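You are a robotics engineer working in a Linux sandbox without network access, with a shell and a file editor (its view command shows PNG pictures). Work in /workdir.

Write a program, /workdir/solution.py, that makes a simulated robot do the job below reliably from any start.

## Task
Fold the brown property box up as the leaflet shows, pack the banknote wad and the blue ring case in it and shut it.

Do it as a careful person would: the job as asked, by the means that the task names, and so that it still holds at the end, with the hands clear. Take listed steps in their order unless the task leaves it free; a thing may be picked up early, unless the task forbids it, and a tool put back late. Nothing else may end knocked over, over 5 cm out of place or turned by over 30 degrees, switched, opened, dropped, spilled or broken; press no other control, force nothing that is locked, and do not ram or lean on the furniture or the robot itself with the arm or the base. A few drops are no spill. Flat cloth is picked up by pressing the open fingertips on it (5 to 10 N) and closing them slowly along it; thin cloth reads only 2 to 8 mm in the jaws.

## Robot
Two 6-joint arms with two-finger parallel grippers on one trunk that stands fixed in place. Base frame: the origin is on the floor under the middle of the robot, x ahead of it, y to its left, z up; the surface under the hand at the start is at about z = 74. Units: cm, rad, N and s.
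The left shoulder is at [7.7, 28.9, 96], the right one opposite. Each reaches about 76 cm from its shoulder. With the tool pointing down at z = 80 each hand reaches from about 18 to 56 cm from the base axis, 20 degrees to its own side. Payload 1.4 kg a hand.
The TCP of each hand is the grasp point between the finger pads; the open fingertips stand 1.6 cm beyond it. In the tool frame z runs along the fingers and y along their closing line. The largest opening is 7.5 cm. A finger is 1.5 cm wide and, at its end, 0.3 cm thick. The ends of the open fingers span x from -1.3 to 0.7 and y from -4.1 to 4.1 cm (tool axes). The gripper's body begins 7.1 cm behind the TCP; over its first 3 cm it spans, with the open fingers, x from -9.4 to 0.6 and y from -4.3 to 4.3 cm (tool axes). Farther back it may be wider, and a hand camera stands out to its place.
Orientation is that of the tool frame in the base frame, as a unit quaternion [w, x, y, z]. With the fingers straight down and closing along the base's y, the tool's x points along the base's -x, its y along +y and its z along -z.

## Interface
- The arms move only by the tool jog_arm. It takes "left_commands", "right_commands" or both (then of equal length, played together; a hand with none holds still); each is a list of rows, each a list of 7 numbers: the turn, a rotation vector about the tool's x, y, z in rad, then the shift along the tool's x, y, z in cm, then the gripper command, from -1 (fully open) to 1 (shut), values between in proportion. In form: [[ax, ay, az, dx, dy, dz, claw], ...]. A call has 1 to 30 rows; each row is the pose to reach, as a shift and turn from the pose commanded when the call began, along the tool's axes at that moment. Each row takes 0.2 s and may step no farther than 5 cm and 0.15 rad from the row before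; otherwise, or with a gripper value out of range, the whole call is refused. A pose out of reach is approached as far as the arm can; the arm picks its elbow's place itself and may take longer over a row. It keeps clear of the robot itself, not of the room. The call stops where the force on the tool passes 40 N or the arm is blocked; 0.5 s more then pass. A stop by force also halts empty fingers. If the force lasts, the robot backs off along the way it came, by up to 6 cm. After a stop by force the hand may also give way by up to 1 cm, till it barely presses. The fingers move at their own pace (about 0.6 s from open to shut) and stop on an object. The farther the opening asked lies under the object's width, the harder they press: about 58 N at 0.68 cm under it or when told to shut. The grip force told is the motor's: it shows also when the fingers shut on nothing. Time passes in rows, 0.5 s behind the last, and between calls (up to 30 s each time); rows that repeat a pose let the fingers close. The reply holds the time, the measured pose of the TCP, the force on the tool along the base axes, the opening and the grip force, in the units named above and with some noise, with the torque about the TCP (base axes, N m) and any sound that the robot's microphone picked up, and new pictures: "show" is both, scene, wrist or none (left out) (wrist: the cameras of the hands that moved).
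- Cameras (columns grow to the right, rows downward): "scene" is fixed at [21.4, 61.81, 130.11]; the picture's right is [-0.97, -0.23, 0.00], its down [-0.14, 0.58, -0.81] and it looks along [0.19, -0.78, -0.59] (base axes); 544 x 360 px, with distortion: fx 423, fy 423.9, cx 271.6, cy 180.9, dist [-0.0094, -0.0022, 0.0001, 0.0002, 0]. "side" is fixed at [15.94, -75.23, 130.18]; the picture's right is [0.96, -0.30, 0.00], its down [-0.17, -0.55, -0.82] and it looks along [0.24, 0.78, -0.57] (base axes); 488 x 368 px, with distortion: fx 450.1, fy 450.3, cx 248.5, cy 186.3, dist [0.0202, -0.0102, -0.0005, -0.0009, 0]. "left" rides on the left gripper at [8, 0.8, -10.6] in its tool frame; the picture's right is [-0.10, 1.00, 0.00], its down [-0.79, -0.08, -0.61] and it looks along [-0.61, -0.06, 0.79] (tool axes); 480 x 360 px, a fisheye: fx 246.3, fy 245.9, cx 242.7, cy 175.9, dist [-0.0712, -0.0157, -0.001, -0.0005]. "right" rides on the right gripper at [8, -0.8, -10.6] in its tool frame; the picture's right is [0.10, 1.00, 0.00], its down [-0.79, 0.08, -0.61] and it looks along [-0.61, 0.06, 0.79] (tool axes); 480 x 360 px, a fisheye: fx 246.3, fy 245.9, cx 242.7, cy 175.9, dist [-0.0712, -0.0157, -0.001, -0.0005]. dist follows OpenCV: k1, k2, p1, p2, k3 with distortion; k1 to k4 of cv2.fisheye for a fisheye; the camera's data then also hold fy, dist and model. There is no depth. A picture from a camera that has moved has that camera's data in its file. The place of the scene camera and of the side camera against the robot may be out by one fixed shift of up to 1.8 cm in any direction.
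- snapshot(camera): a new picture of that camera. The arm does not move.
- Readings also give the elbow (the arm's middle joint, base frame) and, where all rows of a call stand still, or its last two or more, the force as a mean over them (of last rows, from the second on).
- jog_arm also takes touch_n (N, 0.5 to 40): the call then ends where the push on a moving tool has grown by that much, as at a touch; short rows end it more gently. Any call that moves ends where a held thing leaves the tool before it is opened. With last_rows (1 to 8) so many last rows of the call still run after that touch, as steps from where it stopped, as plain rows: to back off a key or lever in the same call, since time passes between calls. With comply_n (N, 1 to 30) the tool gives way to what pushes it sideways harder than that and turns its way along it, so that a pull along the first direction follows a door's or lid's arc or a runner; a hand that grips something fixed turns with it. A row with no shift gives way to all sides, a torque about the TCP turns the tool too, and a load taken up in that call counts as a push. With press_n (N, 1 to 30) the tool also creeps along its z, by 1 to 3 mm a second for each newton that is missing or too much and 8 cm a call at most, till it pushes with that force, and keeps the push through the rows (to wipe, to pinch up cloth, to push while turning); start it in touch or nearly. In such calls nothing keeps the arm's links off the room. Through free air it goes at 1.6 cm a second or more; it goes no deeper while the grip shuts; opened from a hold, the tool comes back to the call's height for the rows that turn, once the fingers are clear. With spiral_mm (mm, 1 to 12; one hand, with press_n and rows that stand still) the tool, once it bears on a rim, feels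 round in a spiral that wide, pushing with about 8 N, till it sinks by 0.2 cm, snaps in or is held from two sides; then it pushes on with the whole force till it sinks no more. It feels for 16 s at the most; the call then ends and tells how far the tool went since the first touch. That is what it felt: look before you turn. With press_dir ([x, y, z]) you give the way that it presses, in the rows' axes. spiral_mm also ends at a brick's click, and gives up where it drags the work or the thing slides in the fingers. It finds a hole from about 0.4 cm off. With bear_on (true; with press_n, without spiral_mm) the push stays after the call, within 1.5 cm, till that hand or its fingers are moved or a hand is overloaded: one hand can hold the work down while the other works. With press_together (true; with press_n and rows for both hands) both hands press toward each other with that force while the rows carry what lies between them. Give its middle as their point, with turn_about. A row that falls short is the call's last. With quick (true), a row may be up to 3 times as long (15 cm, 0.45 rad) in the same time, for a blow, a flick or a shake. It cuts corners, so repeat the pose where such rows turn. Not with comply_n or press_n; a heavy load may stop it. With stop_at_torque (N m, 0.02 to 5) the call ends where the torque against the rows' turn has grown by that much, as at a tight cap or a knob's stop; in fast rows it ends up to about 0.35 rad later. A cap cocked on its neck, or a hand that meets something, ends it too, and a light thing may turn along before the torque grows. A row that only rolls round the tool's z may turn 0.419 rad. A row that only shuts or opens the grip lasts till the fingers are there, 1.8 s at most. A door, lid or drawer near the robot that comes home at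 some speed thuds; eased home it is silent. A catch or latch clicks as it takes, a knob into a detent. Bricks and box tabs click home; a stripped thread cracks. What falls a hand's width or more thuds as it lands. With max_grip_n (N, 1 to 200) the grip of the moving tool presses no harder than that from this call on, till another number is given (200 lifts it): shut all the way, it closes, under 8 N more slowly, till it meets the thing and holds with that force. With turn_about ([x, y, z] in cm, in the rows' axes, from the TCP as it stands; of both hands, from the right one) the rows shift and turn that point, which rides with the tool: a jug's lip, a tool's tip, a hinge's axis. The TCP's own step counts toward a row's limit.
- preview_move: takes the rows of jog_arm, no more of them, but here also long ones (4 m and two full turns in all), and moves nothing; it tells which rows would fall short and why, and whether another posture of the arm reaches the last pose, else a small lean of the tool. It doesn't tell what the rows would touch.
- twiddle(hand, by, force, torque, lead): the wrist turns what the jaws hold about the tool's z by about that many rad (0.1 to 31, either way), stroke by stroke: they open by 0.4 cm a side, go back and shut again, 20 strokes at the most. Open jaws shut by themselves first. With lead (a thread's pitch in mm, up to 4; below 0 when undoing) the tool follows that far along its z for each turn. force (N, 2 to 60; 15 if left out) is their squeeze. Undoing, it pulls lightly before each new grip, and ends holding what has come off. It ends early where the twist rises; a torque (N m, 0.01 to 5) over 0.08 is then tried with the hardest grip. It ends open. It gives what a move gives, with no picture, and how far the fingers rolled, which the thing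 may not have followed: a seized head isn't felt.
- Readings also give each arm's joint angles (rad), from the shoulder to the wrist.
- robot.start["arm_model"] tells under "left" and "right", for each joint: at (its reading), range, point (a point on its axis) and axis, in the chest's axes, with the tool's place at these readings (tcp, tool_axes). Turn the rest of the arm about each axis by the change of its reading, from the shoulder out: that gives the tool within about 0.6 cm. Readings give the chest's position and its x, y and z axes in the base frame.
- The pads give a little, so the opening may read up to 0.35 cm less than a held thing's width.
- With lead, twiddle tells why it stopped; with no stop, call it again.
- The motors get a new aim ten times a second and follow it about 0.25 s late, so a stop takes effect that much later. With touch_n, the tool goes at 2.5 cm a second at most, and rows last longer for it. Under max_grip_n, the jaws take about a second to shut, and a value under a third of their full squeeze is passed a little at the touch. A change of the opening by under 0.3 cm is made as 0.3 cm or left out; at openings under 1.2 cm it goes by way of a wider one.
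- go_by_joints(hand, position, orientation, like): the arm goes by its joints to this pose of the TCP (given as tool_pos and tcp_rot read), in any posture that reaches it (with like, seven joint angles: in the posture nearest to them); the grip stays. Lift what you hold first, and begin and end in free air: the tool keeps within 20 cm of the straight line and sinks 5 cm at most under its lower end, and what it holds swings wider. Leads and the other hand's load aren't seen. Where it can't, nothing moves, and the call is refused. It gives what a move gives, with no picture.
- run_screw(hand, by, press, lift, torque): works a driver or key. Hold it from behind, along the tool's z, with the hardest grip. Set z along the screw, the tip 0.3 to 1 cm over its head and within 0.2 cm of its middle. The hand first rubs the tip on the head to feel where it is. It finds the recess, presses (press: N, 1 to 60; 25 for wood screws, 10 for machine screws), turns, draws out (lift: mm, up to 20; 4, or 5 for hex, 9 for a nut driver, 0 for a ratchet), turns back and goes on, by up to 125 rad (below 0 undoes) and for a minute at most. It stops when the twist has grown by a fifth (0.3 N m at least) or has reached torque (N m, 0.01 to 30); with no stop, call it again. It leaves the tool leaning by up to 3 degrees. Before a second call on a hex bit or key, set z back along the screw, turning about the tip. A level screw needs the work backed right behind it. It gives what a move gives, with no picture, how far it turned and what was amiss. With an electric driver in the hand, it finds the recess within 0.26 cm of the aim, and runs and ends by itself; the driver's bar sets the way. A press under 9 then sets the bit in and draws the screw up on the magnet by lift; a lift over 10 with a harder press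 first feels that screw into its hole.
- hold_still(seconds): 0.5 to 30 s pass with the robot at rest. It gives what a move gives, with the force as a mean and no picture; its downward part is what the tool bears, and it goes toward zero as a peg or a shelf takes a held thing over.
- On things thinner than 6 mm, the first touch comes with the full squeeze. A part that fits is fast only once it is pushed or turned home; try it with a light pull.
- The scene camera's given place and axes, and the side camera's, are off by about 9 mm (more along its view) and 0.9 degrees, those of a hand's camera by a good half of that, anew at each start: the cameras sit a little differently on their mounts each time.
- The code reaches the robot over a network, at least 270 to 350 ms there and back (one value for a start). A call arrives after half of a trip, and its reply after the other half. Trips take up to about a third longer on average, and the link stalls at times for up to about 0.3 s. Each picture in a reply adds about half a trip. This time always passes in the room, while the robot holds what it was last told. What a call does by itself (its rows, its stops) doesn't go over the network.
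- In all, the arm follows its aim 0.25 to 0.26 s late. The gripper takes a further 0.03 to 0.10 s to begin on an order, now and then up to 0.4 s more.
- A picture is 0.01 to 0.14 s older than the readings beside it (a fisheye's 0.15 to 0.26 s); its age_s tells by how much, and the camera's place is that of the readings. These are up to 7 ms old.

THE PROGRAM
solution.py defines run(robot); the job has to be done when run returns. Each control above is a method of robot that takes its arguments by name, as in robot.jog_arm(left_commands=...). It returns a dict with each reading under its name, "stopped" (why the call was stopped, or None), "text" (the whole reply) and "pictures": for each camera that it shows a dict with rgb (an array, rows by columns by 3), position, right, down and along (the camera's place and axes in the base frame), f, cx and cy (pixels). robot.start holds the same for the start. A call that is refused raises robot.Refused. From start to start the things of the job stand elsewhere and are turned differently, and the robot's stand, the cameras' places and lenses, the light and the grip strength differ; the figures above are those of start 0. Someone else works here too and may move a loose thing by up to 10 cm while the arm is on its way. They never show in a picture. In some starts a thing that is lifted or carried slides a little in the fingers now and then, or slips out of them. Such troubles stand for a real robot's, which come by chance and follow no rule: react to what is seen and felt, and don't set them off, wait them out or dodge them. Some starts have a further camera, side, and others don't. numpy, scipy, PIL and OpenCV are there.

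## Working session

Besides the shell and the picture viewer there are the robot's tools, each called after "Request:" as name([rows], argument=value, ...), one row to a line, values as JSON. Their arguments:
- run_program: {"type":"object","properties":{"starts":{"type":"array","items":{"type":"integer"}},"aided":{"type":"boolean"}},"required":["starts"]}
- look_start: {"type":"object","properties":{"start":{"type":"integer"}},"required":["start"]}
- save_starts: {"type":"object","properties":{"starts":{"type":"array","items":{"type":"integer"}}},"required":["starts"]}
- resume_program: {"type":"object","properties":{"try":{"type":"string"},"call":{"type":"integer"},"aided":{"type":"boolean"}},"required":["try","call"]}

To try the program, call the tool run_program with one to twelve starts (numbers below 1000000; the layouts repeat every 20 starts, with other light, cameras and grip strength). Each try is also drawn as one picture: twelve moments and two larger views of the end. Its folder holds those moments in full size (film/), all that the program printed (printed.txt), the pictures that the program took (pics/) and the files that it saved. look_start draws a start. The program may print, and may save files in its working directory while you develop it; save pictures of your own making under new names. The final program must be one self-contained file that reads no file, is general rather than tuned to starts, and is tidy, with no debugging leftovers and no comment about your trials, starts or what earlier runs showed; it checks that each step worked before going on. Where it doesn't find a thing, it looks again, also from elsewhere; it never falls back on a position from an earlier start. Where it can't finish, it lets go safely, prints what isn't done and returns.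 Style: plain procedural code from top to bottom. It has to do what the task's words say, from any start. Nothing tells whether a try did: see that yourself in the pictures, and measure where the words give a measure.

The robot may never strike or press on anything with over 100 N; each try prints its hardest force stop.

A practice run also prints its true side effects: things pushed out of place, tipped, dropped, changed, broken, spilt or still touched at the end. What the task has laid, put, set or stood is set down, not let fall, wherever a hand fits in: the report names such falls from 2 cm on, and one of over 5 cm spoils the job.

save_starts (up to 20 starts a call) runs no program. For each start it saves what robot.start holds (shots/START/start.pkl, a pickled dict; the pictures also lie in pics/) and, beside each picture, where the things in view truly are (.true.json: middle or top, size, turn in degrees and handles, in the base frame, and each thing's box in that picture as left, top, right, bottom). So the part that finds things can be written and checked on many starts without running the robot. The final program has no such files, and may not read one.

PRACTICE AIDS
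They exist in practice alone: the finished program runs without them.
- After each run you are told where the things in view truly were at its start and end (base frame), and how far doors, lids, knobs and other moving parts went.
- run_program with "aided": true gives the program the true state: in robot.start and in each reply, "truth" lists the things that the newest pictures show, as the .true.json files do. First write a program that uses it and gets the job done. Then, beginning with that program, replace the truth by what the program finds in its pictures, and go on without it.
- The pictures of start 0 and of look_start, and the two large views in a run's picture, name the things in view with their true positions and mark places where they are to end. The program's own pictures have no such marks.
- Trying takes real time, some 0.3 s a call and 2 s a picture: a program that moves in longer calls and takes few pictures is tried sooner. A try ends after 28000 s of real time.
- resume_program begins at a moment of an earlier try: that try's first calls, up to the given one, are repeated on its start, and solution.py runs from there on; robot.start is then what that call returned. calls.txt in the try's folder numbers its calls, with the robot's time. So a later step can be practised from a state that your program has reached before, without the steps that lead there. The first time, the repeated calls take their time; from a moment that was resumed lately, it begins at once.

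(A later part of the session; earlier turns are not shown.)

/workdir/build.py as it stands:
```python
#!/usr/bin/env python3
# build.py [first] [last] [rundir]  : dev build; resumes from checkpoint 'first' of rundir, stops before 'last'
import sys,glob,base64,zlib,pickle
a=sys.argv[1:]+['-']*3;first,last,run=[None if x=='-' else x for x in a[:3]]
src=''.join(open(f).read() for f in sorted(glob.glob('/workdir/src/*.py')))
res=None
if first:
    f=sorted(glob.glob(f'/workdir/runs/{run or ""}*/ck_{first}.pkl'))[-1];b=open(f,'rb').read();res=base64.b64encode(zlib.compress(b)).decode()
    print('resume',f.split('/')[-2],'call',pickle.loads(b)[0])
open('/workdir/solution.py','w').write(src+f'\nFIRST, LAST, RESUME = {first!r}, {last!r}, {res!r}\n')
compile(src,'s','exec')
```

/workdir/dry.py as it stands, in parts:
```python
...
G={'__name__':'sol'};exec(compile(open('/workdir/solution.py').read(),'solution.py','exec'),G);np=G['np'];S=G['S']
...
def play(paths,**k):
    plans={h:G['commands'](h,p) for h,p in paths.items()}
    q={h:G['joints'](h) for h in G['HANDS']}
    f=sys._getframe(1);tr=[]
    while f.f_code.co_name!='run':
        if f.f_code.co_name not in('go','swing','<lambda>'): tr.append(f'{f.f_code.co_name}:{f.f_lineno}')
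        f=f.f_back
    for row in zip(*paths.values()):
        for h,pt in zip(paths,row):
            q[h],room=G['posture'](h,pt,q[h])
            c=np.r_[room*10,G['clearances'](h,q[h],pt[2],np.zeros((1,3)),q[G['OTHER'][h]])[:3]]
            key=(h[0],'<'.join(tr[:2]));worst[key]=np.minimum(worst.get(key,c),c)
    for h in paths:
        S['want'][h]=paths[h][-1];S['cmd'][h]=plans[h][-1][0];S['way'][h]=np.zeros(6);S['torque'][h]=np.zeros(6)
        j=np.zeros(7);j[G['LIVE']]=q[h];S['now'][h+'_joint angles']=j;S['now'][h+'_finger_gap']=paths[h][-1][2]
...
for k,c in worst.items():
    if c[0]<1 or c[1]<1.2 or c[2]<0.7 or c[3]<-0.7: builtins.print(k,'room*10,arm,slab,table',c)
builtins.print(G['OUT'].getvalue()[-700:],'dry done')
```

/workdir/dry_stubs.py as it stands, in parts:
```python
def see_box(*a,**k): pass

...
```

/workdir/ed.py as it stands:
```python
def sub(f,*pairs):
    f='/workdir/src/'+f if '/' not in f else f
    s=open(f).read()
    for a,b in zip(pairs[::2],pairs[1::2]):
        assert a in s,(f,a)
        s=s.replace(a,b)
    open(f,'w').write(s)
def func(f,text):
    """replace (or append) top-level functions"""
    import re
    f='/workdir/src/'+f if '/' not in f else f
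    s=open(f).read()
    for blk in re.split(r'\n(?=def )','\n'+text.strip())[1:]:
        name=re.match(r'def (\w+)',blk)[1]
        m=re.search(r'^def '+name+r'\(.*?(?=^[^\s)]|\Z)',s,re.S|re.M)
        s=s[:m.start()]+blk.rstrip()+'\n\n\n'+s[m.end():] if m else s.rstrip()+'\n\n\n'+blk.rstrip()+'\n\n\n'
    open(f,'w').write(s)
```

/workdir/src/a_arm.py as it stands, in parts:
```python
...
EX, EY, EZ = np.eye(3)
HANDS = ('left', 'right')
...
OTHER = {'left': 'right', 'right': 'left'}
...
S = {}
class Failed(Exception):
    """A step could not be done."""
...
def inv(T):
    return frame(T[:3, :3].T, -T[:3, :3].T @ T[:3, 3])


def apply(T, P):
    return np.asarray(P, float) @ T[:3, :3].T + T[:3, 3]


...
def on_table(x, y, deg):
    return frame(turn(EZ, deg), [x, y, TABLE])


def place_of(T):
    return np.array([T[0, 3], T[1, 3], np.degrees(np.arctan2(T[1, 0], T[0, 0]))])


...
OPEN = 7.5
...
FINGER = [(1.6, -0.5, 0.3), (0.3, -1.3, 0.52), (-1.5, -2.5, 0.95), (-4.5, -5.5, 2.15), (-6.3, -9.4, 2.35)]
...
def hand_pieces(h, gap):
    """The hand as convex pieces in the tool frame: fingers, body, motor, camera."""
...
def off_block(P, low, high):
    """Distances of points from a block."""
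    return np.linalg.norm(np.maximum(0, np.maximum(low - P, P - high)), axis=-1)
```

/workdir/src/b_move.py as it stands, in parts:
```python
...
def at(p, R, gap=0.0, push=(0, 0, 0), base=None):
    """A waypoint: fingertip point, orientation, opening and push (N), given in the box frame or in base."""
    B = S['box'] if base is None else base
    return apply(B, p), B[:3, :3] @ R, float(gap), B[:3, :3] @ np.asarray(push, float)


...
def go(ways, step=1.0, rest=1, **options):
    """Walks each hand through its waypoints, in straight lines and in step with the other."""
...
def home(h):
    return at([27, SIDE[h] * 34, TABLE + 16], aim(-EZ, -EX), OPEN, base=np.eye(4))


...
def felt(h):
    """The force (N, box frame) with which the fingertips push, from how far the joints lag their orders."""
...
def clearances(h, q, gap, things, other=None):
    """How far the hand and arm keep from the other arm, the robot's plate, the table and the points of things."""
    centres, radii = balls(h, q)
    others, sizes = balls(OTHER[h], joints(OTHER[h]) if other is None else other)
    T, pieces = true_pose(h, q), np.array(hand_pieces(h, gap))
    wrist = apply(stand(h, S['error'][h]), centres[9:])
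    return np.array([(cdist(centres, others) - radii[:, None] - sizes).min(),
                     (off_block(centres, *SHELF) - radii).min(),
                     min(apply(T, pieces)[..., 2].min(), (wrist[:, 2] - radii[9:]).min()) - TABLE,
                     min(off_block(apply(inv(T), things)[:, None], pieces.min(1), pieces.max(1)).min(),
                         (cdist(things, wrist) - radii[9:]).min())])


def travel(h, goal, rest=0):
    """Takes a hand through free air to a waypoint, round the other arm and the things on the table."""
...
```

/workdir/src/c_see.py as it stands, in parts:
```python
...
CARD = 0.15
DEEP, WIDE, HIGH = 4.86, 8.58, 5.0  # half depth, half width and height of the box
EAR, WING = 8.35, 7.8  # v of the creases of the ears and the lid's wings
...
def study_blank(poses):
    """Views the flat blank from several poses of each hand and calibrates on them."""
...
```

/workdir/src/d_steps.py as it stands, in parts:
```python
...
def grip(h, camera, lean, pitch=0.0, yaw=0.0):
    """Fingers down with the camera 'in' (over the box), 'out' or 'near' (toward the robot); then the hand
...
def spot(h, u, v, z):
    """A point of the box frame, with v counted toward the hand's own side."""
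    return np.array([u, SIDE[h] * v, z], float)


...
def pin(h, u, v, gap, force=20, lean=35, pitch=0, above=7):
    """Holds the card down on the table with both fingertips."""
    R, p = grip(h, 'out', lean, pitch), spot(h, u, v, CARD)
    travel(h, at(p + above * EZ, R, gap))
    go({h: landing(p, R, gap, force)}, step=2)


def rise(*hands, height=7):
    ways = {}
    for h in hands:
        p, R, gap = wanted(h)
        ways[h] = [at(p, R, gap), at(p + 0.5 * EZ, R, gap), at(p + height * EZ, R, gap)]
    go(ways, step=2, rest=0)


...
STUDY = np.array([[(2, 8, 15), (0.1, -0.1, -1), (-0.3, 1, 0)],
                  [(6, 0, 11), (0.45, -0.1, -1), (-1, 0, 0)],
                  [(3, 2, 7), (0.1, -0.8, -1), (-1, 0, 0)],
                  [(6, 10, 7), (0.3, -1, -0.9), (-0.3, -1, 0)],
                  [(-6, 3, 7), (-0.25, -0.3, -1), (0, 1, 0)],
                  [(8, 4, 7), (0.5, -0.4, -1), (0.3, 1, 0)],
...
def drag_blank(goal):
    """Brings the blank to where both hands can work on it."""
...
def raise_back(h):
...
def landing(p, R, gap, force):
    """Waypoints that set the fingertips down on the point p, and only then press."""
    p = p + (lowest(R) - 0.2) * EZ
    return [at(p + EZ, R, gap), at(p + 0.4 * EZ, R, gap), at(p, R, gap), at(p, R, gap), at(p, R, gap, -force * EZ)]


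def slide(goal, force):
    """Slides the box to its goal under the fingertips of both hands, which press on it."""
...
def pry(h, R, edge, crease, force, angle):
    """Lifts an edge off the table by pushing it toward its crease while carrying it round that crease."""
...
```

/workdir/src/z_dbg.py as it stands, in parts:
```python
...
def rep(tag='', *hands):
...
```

View /workdir/v/a.png

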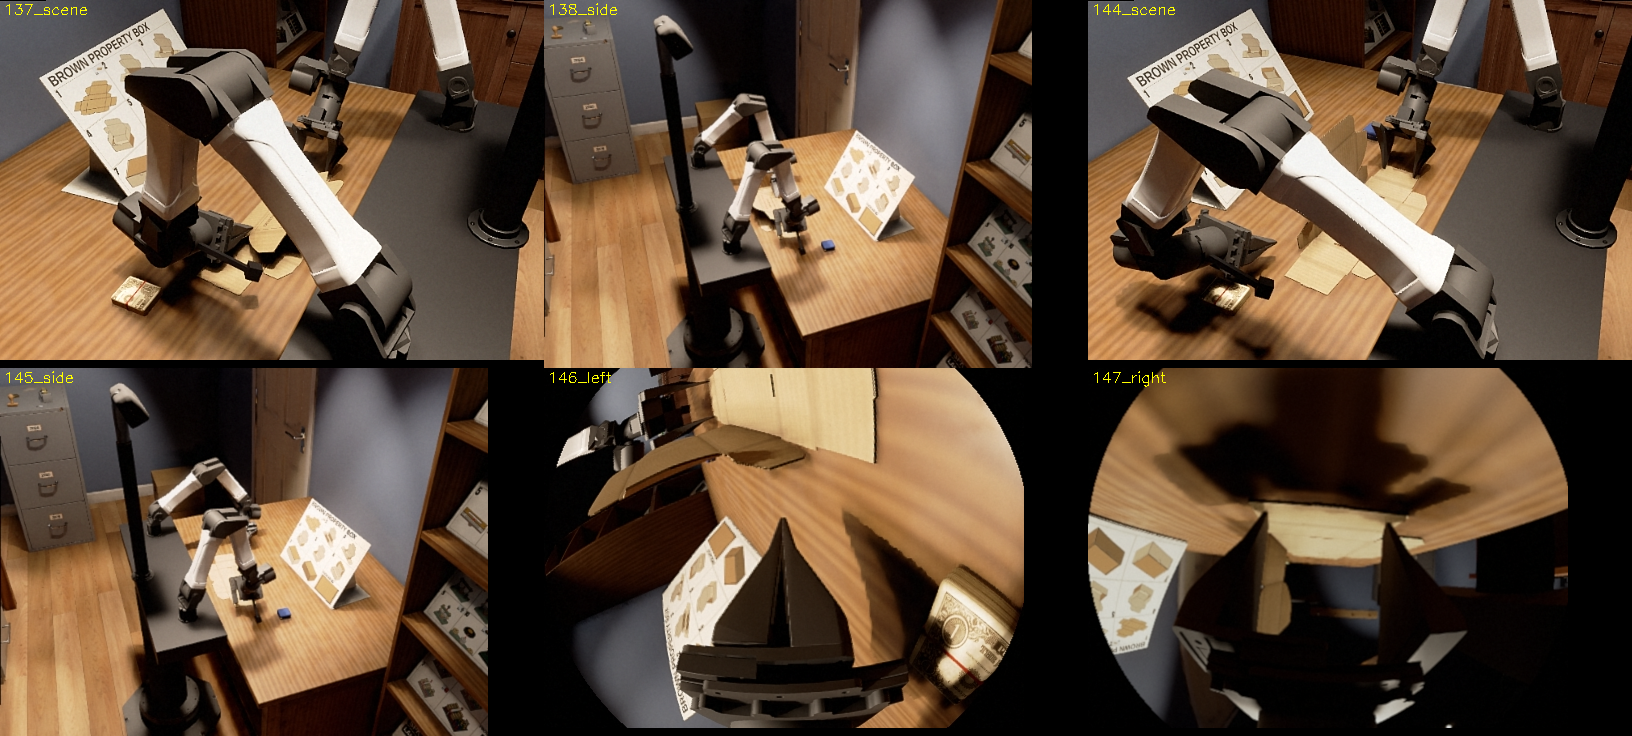

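```bash
cd /workdir
python3 - <<'E'
from ed import *
func('a_arm.py','''
def off_hand(h, gap, P):
    """Distances of points (tool frame) from the hand."""
    zs, flares, thicknesses = np.array(FINGER[::-1]).T
    x, y, z = P[:, 0], np.abs(P[:, 1]) - gap / 2, np.clip(P[:, 2], zs[0], zs[-1])
    across = np.maximum(0.7 * (np.interp(z, zs, flares) - x), x - 0.6)
    through = np.maximum(-y, y - np.interp(z, zs, thicknesses))
    fingers = np.linalg.norm(np.maximum(0, [across, through, np.abs(P[:, 2] - z)]), axis=0)
    return np.min([fingers] + [off_block(P, piece.min(0), piece.max(0)) for piece in hand_pieces(h, gap)[-3:]], axis=0)
''')
sub('b_move.py',"off_block(apply(inv(T), things)[:, None], pieces.min(1), pieces.max(1)).min()","off_hand(h, gap, apply(inv(T), things)).min()")
s=open('src/d_steps.py').read()
a=s.index("def load_test"); b=s.index("def pry")
s=s[:a]+s[b:]
open('src/d_steps.py','w').write(s)
func('d_steps.py','''
def drag_box(goal):
    """Slides the box to where both hands can work on it."""
    for _ in range(3):
        off = place_of(inv(goal) @ S['box'])
        if np.hypot(*off[:2]) < 1.2 and abs(off[2]) < 3:
            return
        points = {h: spot(h, -2, 11.5, CARD) for h in HANDS}
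        turns = {h: S['box'][:3, :3].T @ grip(h, 'out', 25, yaw=20) for h in HANDS}
        for h in HANDS:
            travel(h, at(points[h] + 4 * EZ, turns[h]))
        go({h: landing(points[h], turns[h], 0, 5) for h in HANDS}, step=2)
        slide(goal, 5)
        rise(*HANDS)
        see_box()
    raise Failed('the box could not be slid into reach')


def raise_front(h):
    o = OTHER[h]
    travel(h, home(h))
    pin(o, -1, -1, 5, 20, lean=50, pitch=3)
    see_box()
    pry(h, grip(h, 'out', 25, -3), spot(h, -9.86, 2.5, 0), spot(h, -DEEP, 2.5, 0), 12, 40)
    R = grip(h, 'out', 25, 22)
    travel(h, at(spot(h, -11.5, 8, 2), R))
    rise(o, height=3)
    see_box()
    pin(o, 2, 5, 0, 16, lean=50, pitch=22, above=3)
    go({h: [at(spot(h, -11, 5, 0.6), R)]})
    for u, z in [(-9.6, 0.8), (-8.3, 1.8), (-6.7, 2.8), (-4.9, 3.4), (-3, 3.3), (-1.8, 2.8)]:
        go({h: [at(spot(h, u, 5, z), R)]}); rep(f'p {u} {felt(h)}')
    for f in (2, 5, 8):
        go({h: [at(spot(h, -1.4, 5, 2.3), R, 0, (f * 0.4, 0, -f))]}); rep(f'press {felt(h)}', h)
    for u, z in [(-1.8, 2.8), (-3, 3.3), (-4.9, 3.4), (-8, 3.4)]:
        go({h: [at(spot(h, u, 5, z), R)]}); rep(f'p {u} {felt(h)}')
    S['fold']['front'] = 88
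    travel(h, home(h))
    rise(o)
    survey()


def survey():
    for h in HANDS:
        travel(h, at(spot(h, -3, 16, 15), grip(h, 'out', 5, yaw=20), OPEN), rest=2)
    see_box('scene', 'side', *HANDS)


def fold_ear(h, end):
    e = 1 if end == 'back' else -1
    for a in (-35, 0, 30, 60, 90, 115, 135, 150, 135, 100, 60):
        R = grip(h, 'near', 55, np.interp(a, [0, 150], [10, 35] if e > 0 else [15, -5]))
        p = spot(h, e * (DEEP - 3.2 * np.sin(np.radians(a - 8))), EAR + 3.2 * np.cos(np.radians(a - 8)), 1.5)
        if a < 0:
            travel(h, at(p + spot(h, 0, 4, 1.5), R))
        go({h: [at(p, R)]}); rep(f'e {a} {felt(h)}')
    go({h: [at(p + spot(h, 0, 4, 2), R)]})
    S['fold'][f'{h} {end} ear'] = 80
    see_box()


def fold_ears():
    for h in HANDS:
        travel(h, home(h))
        pin(OTHER[h], -0.7, 2.5, 4, 14, lean=35, above=7)
        see_box()
        fold_ear(h, 'front')
        fold_ear(h, 'back')
        travel(h, home(h))
        rise(OTHER[h])
        survey()
''')
E
cat > src/y_exp.py <<'E'
def forward():
    S['fold']['back'] = 87
    survey()
    drag_box(on_table(38, 0, 0))


STAGES = [('find', find_blank), ('study0', lambda: study_blank(STUDY[:3])), ('drag', lambda: drag_blank(on_table(33, 0, 0))), ('study', lambda: study_blank(STUDY)), ('back', lambda: raise_back('left')), ('front', forward), ('front2', lambda: raise_front('left')), ('ears', fold_ears), ('sides', None)]
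E
python3 - <<'E'
s=open('/workdir/dry.py').read()
s=s.replace("""c=np.r_[room*10,G['clearances'](h,q[h],pt[2],np.zeros((1,3)),q[G['OTHER'][h]])[:3]]""","""c=np.r_[room*10,G['clearances'](h,q[h],pt[2],things[np.linalg.norm(things-pt[0],axis=1)>5],q[G['OTHER'][h]])]""").replace("    for row in zip","    things=G['obstacles']()\n    for row in zip").replace("c[2]<0.7 or c[3]<-0.7","c[2]<2 or c[3]<-0.7 or c[4]<0.5").replace("slab,table'","slab,table,box'")
open('/workdir/dry.py','w').write(s)
E
./build.py front sides 030; ./dry.py
```

```text
resume 030_start13 call 120Traceback (most recent call last):
  File "<stdin>", line 14, in <module>
ValueError: substring not found
Traceback (most recent call last):
  File "/workdir/./dry.py", line 4, in <module>
    G={'__name__':'sol'};exec(compile(open('/workdir/solution.py').read(),'solution.py','exec'),G);np=G['np'];S=G['S']
                         ~~~~^^^^^^^^^^^^^^^^^^^^^^^^^^^^^^^^^^^^^^^^^^^^^^^^^^^^^^^^^^^^^^^^^^^^^
  File "solution.py", line 933, in <module>
    STAGES = [('find', find_blank), ('study0', lambda: study_blank(STUDY[:3])), ('drag', lambda: drag_blank(on_table(33, 0, 0))), ('study', lambda: study_blank(STUDY)), ('back', lambda: raise_back('left')), ('front', forward), ('front2', lambda: raise_front('left')), ('ears', fold_ears), ('sides', None)]
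                                                                                                                                                                                                                                                                                     ^^^^^^^^^
NameError: name 'fold_ears' is not defined
```

```bash
cd /workdir && ls && wc -l src/*.py && cat src/a_arm.py
```

```text
L
brief.sh
build.py
cam.py
dev.py
dry.py
dry_stubs.py
ed.py
last.sh
mont.py
old
pics
runs
shots
solution.py
src
start0
t.py
v
  181 src/a_arm.py
  245 src/b_move.py
  324 src/c_see.py
  176 src/d_steps.py
    7 src/y_exp.py
  116 src/z_dbg.py
 1049 total
"""Folds a roll-end mailer box, packs the banknote wad and the ring case in it and shuts it.

Lengths are in cm. The box frame has its origin under the middle of the box's floor, with u (x) toward
the lid, v (y) to the left and z up.
"""
from itertools import product

import cv2
import numpy as np
from scipy.ndimage import map_coordinates
from scipy.optimize import least_squares
from scipy.spatial.distance import cdist
from scipy.spatial.transform import Rotation

EX, EY, EZ = np.eye(3)
HANDS = ('left', 'right')
SIDE = {'left': 1.0, 'right': -1.0}
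OTHER = {'left': 'right', 'right': 'left'}
TABLE = 74.0

# All that is known of the robot and the box; filled in by begin().
S = {}


class Failed(Exception):
    """A step could not be done."""


# ---------------------------------------------------------------- geometry

def unit(v):
    v = np.asarray(v, float)
    return v / (np.linalg.norm(v, axis=-1, keepdims=True) + 1e-12)


def rot(v):
    return cv2.Rodrigues(np.asarray(v, float))[0]


def rotvec(R):
    return Rotation.from_matrix(R).as_rotvec()


def turn(axis, deg):
    return rot(np.asarray(axis, float) * np.radians(deg))


def frame(R=np.eye(3), p=(0, 0, 0)):
    T = np.eye(4)
    T[:3, :3] = R
    T[:3, 3] = p
    return T


def inv(T):
    return frame(T[:3, :3].T, -T[:3, :3].T @ T[:3, 3])


def apply(T, P):
    return np.asarray(P, float) @ T[:3, :3].T + T[:3, 3]


def hinge(point, axis, rad):
    R = rot(np.asarray(axis, float) * rad)
    return frame(R, np.asarray(point, float) - R @ np.asarray(point, float))


def nudge(x):
    """A small motion given as three angles in degrees and a shift."""
    return frame(rot(np.radians(x[:3])), x[3:6])


def on_table(x, y, deg):
    return frame(turn(EZ, deg), [x, y, TABLE])


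def place_of(T):
    return np.array([T[0, 3], T[1, 3], np.degrees(np.arctan2(T[1, 0], T[0, 0]))])


def corners(xs, ys, zs):
    return np.array([(x, y, z) for x in xs for y in ys for z in zs], float)


# ---------------------------------------------------------------- arms

LIVE = [0, 1, 3, 4, 5, 6]  # the joints that can move
TIP = 1.6  # from the TCP to the fingertips
OPEN = 7.5
# Sections of a finger: tool z, tool x of its flared edge, thickness.
FINGER = [(1.6, -0.5, 0.3), (0.3, -1.3, 0.52), (-1.5, -2.5, 0.95), (-4.5, -5.5, 2.15), (-6.3, -9.4, 2.35)]


# Balls round the left hand (tool frame and radius), by which the robot keeps it off itself.
BALLS = np.array([[8.76, 0.86, -11.8, 1.33], [4.51, 0.3, -13.75, 0.8], [-0.8, 3, -7.6, 1.1], [-0.8, -3, -7.6, 1.1],
                  [-8.7, 3.3, -7.8, 0.8], [-8.7, -3.3, -7.8, 0.8], [-4.06, 0, -13.1, 2.55], [-1.8, 0, -4.4, 1.9],
                  [-0.2, 0, -0.9, 0.9], [-4.46, 0, -17.3, 3.5]])
SHELF = np.array([[-20, -60, 79.8], [16.7, 60, 86.1]])  # the plate that carries the arms


def load_arm(start, h):
    m = start['arm_model'][h]
    chest = np.array(start['chest position'])
    axes = Rotation.from_matrix(np.array(m['tool_axes']).T).as_matrix()
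    return dict(at=np.array(m['at'])[LIVE], range=np.array(m['range'])[LIVE], axis=unit(m['axis'])[LIVE],
                point=np.array(m['point'])[LIVE] + chest, tool=frame(axes, np.array(m['tcp']) + chest))


def chain(h, q):
    """The TCP's pose, its Jacobian and a point on each joint's axis."""
    arm = S['arm'][h]
    T = np.eye(4)
    points, axes = np.empty((6, 3)), np.empty((6, 3))
    for i in range(6):
        points[i], axes[i] = apply(T, arm['point'][i]), T[:3, :3] @ arm['axis'][i]
        T = T @ hinge(arm['point'][i], arm['axis'][i], q[i] - arm['at'][i])
    T = T @ arm['tool']
    return T, np.vstack([np.cross(axes, T[:3, 3] - points).T, axes.T]), points


def fk(h, q):
    return chain(h, q)[0]


def ik(h, T, q=None):
    """Joint angles for a TCP pose, and whether they reach it."""
    arm = S['arm'][h]
    if q is None:
        wrist = apply(T, [-4.4, 0, -16.6]) - arm['point'][0]
        bearing = np.arctan2(wrist[1], wrist[0])
        local = rot(-bearing * EZ) @ T[:3, :3]
        n = np.cross(local[:, 2], EY)
        roll = np.arctan2(local[:, 1] @ n, -local[:, 0] @ n)
        q = [-SIDE[h] * bearing, 0.8, 1.4, 0.7, 1.57, -SIDE[h] * roll]
    q = np.array(q, float)
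    for _ in range(40):
        F, J, _ = chain(h, q)
        error = np.r_[T[:3, 3] - F[:3, 3], 20 * rotvec(T[:3, :3] @ F[:3, :3].T)]
        if np.linalg.norm(error) < 2e-3:
            return q, True
        J[3:] *= 20
        step = np.linalg.solve(J.T @ J + 0.05 * np.eye(6), J.T @ error)
        q += step * min(1.0, 0.4 / np.abs(step).max())
        q[2] = max(q[2], 0.02)
    return q, False


def hand_pieces(h, gap):
    """The hand as convex pieces in the tool frame: fingers, body, motor, camera."""
    pieces = []
    for s in (1, -1):
        cuts = [corners((x, 0.6), (s * gap / 2, s * (gap / 2 + t)), (z,)) for z, x, t in FINGER]
        pieces += [np.vstack(pair) for pair in zip(cuts, cuts[1:])]
    return pieces + [corners((-9.4, 0.6), (-4.5, 4.5), (-10.1, -6.3)), corners((-7.6, -1.2), (-3.2, 3.2), (-20, -10.1)),
                     corners((7, 10.5), SIDE[h] * 0.8 + np.array([-1.6, 1.6]), (-13.5, -10))]


def balls(h, q):
    """Centres and radii of balls round the hand (the first nine), the wrist and the forearm."""
    T, J, P = chain(h, q)
    axis = J[3:, 4] * np.sign(J[3:, 4] @ (P[4] - P[3]))
    centres = np.vstack([apply(T, BALLS[:, :3] * [1, SIDE[h], 1]), P[4] + 3 * axis, P[4] - axis, P[3],
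                         0.75 * P[3] + 0.25 * P[2], (P[3] + P[2]) / 2])
    return centres, np.r_[BALLS[:, 3], 3.7, 3.6, 5, 3.5, 3.5]


def off_block(P, low, high):
    """Distances of points from a block."""
    return np.linalg.norm(np.maximum(0, np.maximum(low - P, P - high)), axis=-1)


def off_hand(h, gap, P):
    """Distances of points (tool frame) from the hand."""
    zs, flares, thicknesses = np.array(FINGER[::-1]).T
    x, y, z = P[:, 0], np.abs(P[:, 1]) - gap / 2, np.clip(P[:, 2], zs[0], zs[-1])
    across = np.maximum(0.7 * (np.interp(z, zs, flares) - x), x - 0.6)
    through = np.maximum(-y, y - np.interp(z, zs, thicknesses))
    fingers = np.linalg.norm(np.maximum(0, [across, through, np.abs(P[:, 2] - z)]), axis=0)
    return np.min([fingers] + [off_block(P, piece.min(0), piece.max(0)) for piece in hand_pieces(h, gap)[-3:]], axis=0)
```

```bash
cd /workdir && cat src/b_move.py
```

```text
# ---------------------------------------------------------------- motion

# Per joint: how far the motor and the link behind it give (rad per N m), and the lag from friction, sag and play (rad).
GIVE = 1 / np.array([80.0, 75.0, 80.0, 10.0, 11.0, 10.0])
FLEX = 1 / np.array([800.0, 800.0, 800.0, 110.0, 110.0, 110.0])
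DRAG = np.array([4.0, 12.0, 8.0, 6.0, 8.0, 6.5]) / 1000
SAG = np.array([-0.5, 1.0, -4.5, 1.3, -1.3, -0.5]) / 1000
PLAY = np.array([2.5, 0, 0, 0, 0, 0]) / 1000
DETOURS = [(0, 0, 0), (0, 0, 5), (0, 7, 3), (-4, 3, 8), (0, 15, 6), (0, 8, 15)]


def read_pose(h):
    w, x, y, z = S['now'][h + '_tcp_rot']
    return frame(Rotation.from_quat([x, y, z, w]).as_matrix(), S['now'][h + '_tool_pos'])


def joints(h):
    """The joint angles as read, less the play and the flexing that the motors do not see."""
    return np.array(S['now'][h + '_joint angles'])[LIVE] - PLAY * S['way'][h] - FLEX * S['torque'][h]


def stand(h, error):
    """An arm's error is 6 joint offsets in degrees and a nudge of its foot; this is the nudge."""
    foot = S['arm'][h]['point'][0]
    return frame(p=foot) @ nudge(error[6:]) @ frame(p=-foot)


def true_pose(h, q, error=None):
    error = (error or S['error'])[h]
    return stand(h, error) @ fk(h, q + np.radians(error[:6]))


def tool(h):
    return true_pose(h, joints(h))


def tip(h):
    """Where the point between the fingertips is, in the box frame."""
    return apply(inv(S['box']) @ tool(h), [0, 0, TIP])


def gap_of(h):
    return S['now'][h + '_finger_gap']


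def aim(z, x):
    """The orientation with the fingers along z and the camera toward x."""
    z = unit(z)
    x = unit(np.asarray(x, float) - z * (z @ np.asarray(x, float)))
    return np.column_stack([x, np.cross(z, x), z])


def at(p, R, gap=0.0, push=(0, 0, 0), base=None):
    """A waypoint: fingertip point, orientation, opening and push (N), given in the box frame or in base."""
    B = S['box'] if base is None else base
    return apply(B, p), B[:3, :3] @ R, float(gap), B[:3, :3] @ np.asarray(push, float)


def tcp(point):
    p, R = point[:2]
    return frame(R, p - TIP * R[:, 2])


def waypoint(T, gap):
    return apply(T, [0, 0, TIP]), T[:3, :3], gap, np.zeros(3)


def posture(h, point, q=None):
    """The joint readings at a waypoint, and the least distance to a joint's end (negative: out of reach)."""
    q, reached = ik(h, inv(stand(h, S['error'][h])) @ tcp(point), q)
    q = q - np.radians(S['error'][h][:6])
    low, high = S['arm'][h]['range'].T
    return q, np.minimum(q - low, high - q).min() if reached else -1.0


def reaches(h, point, room=0.04):
    return posture(h, point)[1] > room


def mix(a, b, s):
    return (a[0] + s * (b[0] - a[0]), a[1] @ rot(s * rotvec(a[1].T @ b[1])),
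            a[2] + s * (b[2] - a[2]), a[3] + s * (b[3] - a[3]))


def resync(h, gap):
    S['cmd'][h] = read_pose(h)
    S['want'][h] = waypoint(tool(h), gap)


def commands(h, path):
    """The poses to command so that the soft, rubbing joints follow the path and push as it asks."""
    q, _ = posture(h, S['want'][h], joints(h))
    limits = S['arm'][h]['range']
    way = S['way'][h]
    plan = []
    for point in path:
        before, (q, room) = q, posture(h, point, q)
        if room < -0.1:
            raise Failed(f'the {h} hand cannot reach {np.round(point[0])}')
        way = np.clip(way + (q - before) / 0.002, -1, 1)
        torque = chain(h, q)[1].T @ np.r_[point[3], np.cross(TIP * point[1][:, 2], point[3])] / 100
        order = q + way * (DRAG + PLAY) + SAG + torque * (GIVE + FLEX)
        plan.append((fk(h, np.clip(order, limits[:, 0] + 0.01, limits[:, 1] - 0.01)), point[2], way, torque))
    return plan


def play(paths, **options):
    """Moves the hands along paths of equal length."""
    plans = split_rows({h: commands(h, path) for h, path in paths.items()})
    for first in range(0, len(next(iter(plans.values()))), 30):
        for h, plan in plans.items():
            moves = [(inv(S['cmd'][h]) @ T, gap) for T, gap, _, _ in plan[first:first + 30]]
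            options[h + '_commands'] = [np.r_[rotvec(D[:3, :3]), D[:3, 3], np.clip(1 - 2 * gap / OPEN, -1, 1)].tolist()
                                        for D, gap in moves]
        S['now'] = S['robot'].jog_arm(**options)
        S['heard'] += S['now']['text']
        for h, plan in plans.items():
            S['cmd'][h], _, S['way'][h], S['torque'][h] = plan[first:first + 30][-1]
            S['want'][h] = paths[h][-1]
        if S['now']['stopped'] or 'out of reach' in S['now']['text']:
            for h in HANDS:
                resync(h, S['want'][h][2])
            S['adrift'] = set(HANDS)
            raise Failed('a move was cut short')


def go(ways, step=1.0, rest=1, **options):
    """Walks each hand through its waypoints, in straight lines and in step with the other."""
    paths = {h: [] for h in ways}
    here = {h: S['want'][h] for h in ways}
    for points in zip(*ways.values()):
        goal = dict(zip(ways, points))
        rows = 1
        for h in ways:
            a, b = here[h], goal[h]
            rows = max(rows, np.linalg.norm(b[0] - a[0]) / step, abs(b[2] - a[2]) / (2 * step),
                       np.linalg.norm(rotvec(a[1].T @ b[1])) / min(0.1, 0.15 * step) + np.linalg.norm(b[3] - a[3]) / 4)
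        rows = int(np.ceil(rows))
        for h in ways:
            paths[h] += [mix(here[h], goal[h], (i + 1) / rows) for i in range(rows)]
        here = goal
    return play({h: paths[h] + [here[h]] * rest for h in ways}, **options)


def swing(ways, rest=1, **options):
    """Takes each hand through free air to its waypoints, turning the joints evenly."""
    paths = {}
    for h, points in ways.items():
        paths[h] = []
        q, _ = posture(h, S['want'][h], joints(h))
        for point in points:
            goal, room = posture(h, point)
            if room < -0.1:
                raise Failed(f'the {h} hand cannot reach {np.round(point[0])}')
            poses = [fk(h, q + s * (goal - q)) for s in np.linspace(0, 1, 7)]
            rate = max(max(np.linalg.norm(b[:3, 3] - a[:3, 3]) / 3.2, np.linalg.norm(rotvec(a[:3, :3].T @ b[:3, :3])) / 0.1)
                       for a, b in zip(poses, poses[1:]))
            for s in np.linspace(0, 1, int(6 * rate) + 2)[1:]:
                paths[h].append(waypoint(true_pose(h, q + s * (goal - q)), point[2]))
            q = goal
    count = max(map(len, paths.values())) + rest
    return play({h: path + path[-1:] * (count - len(path)) for h, path in paths.items()}, **options)


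def home(h):
    return at([27, SIDE[h] * 34, TABLE + 16], aim(-EZ, -EX), OPEN, base=np.eye(4))


def begin(robot):
    start = robot.start
    S.clear()
    S.update(robot=robot, now=start, heard='', cmd={}, want={}, adrift=set(), views=[], places=[], tips={}, bright={},
             arm={h: load_arm(start, h) for h in HANDS}, way={h: np.zeros(6) for h in HANDS},
             torque={h: np.zeros(6) for h in HANDS},
             error={h: np.zeros(12) for h in HANDS}, slip={name: np.zeros(6) for name in start['pictures']},
             fold={name: 0.0 for name in PANELS})
    S['mount'] = {h: inv(read_pose(h)) @ given_pose(start['pictures'][h]) for h in HANDS}
    for h in HANDS:
        resync(h, gap_of(h))


def split_rows(plans):
    """Puts rows in between wherever one would be longer than the robot allows."""
    rows = {h: [] for h in plans}
    here = dict(S['cmd'])
    for row in zip(*plans.values()):
        moves = [inv(here[h]) @ order[0] for h, order in zip(plans, row)]
        parts = 1 + int(max(max(np.linalg.norm(D[:3, 3]) / 4.8, np.linalg.norm(rotvec(D[:3, :3])) / 0.14) for D in moves))
        for h, order, D in zip(plans, row, moves):
            rows[h] += [(here[h] @ frame(rot(s * rotvec(D[:3, :3])), s * D[:3, 3]),) + order[1:]
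                        for s in np.arange(1, parts + 1) / parts]
            here[h] = order[0]
    return rows


def felt(h):
    """The force (N, box frame) with which the fingertips push, from how far the joints lag their orders."""
    read = np.array(S['now'][h + '_joint angles'])[LIVE]
    lag = ik(h, S['cmd'][h], read)[0] - ik(h, read_pose(h), read)[0] - SAG - S['way'][h] * DRAG
    T, J, _ = chain(h, read)
    arms = (J[:3] + np.cross(J[3:].T, TIP * T[:3, 2]).T).T / 100
    return S['box'][:3, :3].T @ np.linalg.lstsq(arms * (GIVE / DRAG)[:, None], lag / DRAG, rcond=None)[0]


def clearances(h, q, gap, things, other=None):
    """How far the hand and arm keep from the other arm, the robot's plate, the table and the points of things."""
    centres, radii = balls(h, q)
    others, sizes = balls(OTHER[h], joints(OTHER[h]) if other is None else other)
    T, pieces = true_pose(h, q), np.array(hand_pieces(h, gap))
    wrist = apply(stand(h, S['error'][h]), centres[9:])
    return np.array([(cdist(centres, others) - radii[:, None] - sizes).min(),
                     (off_block(centres, *SHELF) - radii).min(),
                     min(apply(T, pieces)[..., 2].min(), (wrist[:, 2] - radii[9:]).min()) - TABLE,
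                     min(off_hand(h, gap, apply(inv(T), things)).min(),
                         (cdist(things, wrist) - radii[9:]).min())])


def travel(h, goal, rest=0):
    """Takes a hand through free air to a waypoint, round the other arm and the things on the table."""
    here, things = S['want'][h], obstacles()
    ends = [clearances(h, posture(h, point)[0], point[2], things) for point in (here, goal)]
    need = np.minimum(np.minimum(*ends), 2.0) - 0.3
    routes = []
    for first, second in sorted(product(DETOURS, repeat=2), key=lambda pair: np.linalg.norm(pair, axis=1).sum()):
        route = [(p + np.multiply(shift, [1, SIDE[h], 1]), R, gap, np.zeros(3))
                 for (p, R, gap, _), shift in ((here, first), (goal, second)) if any(shift)] + [goal]
        if all(reaches(h, point, 0) for point in route[:-1]):
            stops = [np.r_[posture(h, point)[0], point[2]] for point in [here] + route]
            spare = min((clearances(h, q, b[6], things) - need).min()
                        for a, b in zip(stops, stops[1:]) for q in np.linspace(a[:6], b[:6], 3 + int(np.abs(b - a)[:6].max() / 0.1)))
            routes.append((spare, route))
            if spare >= 0:
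                break
    spare, route = max(routes, key=lambda option: option[0])
    if spare < 0: note('tight route', h, spare, need)
    if spare < -1.5:
        raise Failed(f'the {h} hand has no clear way')
    swing({h: route}, rest=rest)
    if h in S['adrift']:
        x, y, z, w = Rotation.from_matrix(S['cmd'][h][:3, :3]).as_quat().tolist()
        S['now'] = S['robot'].go_by_joints(hand=h, position=S['cmd'][h][:3, 3].tolist(), orientation=[w, x, y, z],
                                           like=list(S['now'][h + '_joint angles']))
        S['adrift'].remove(h)
```

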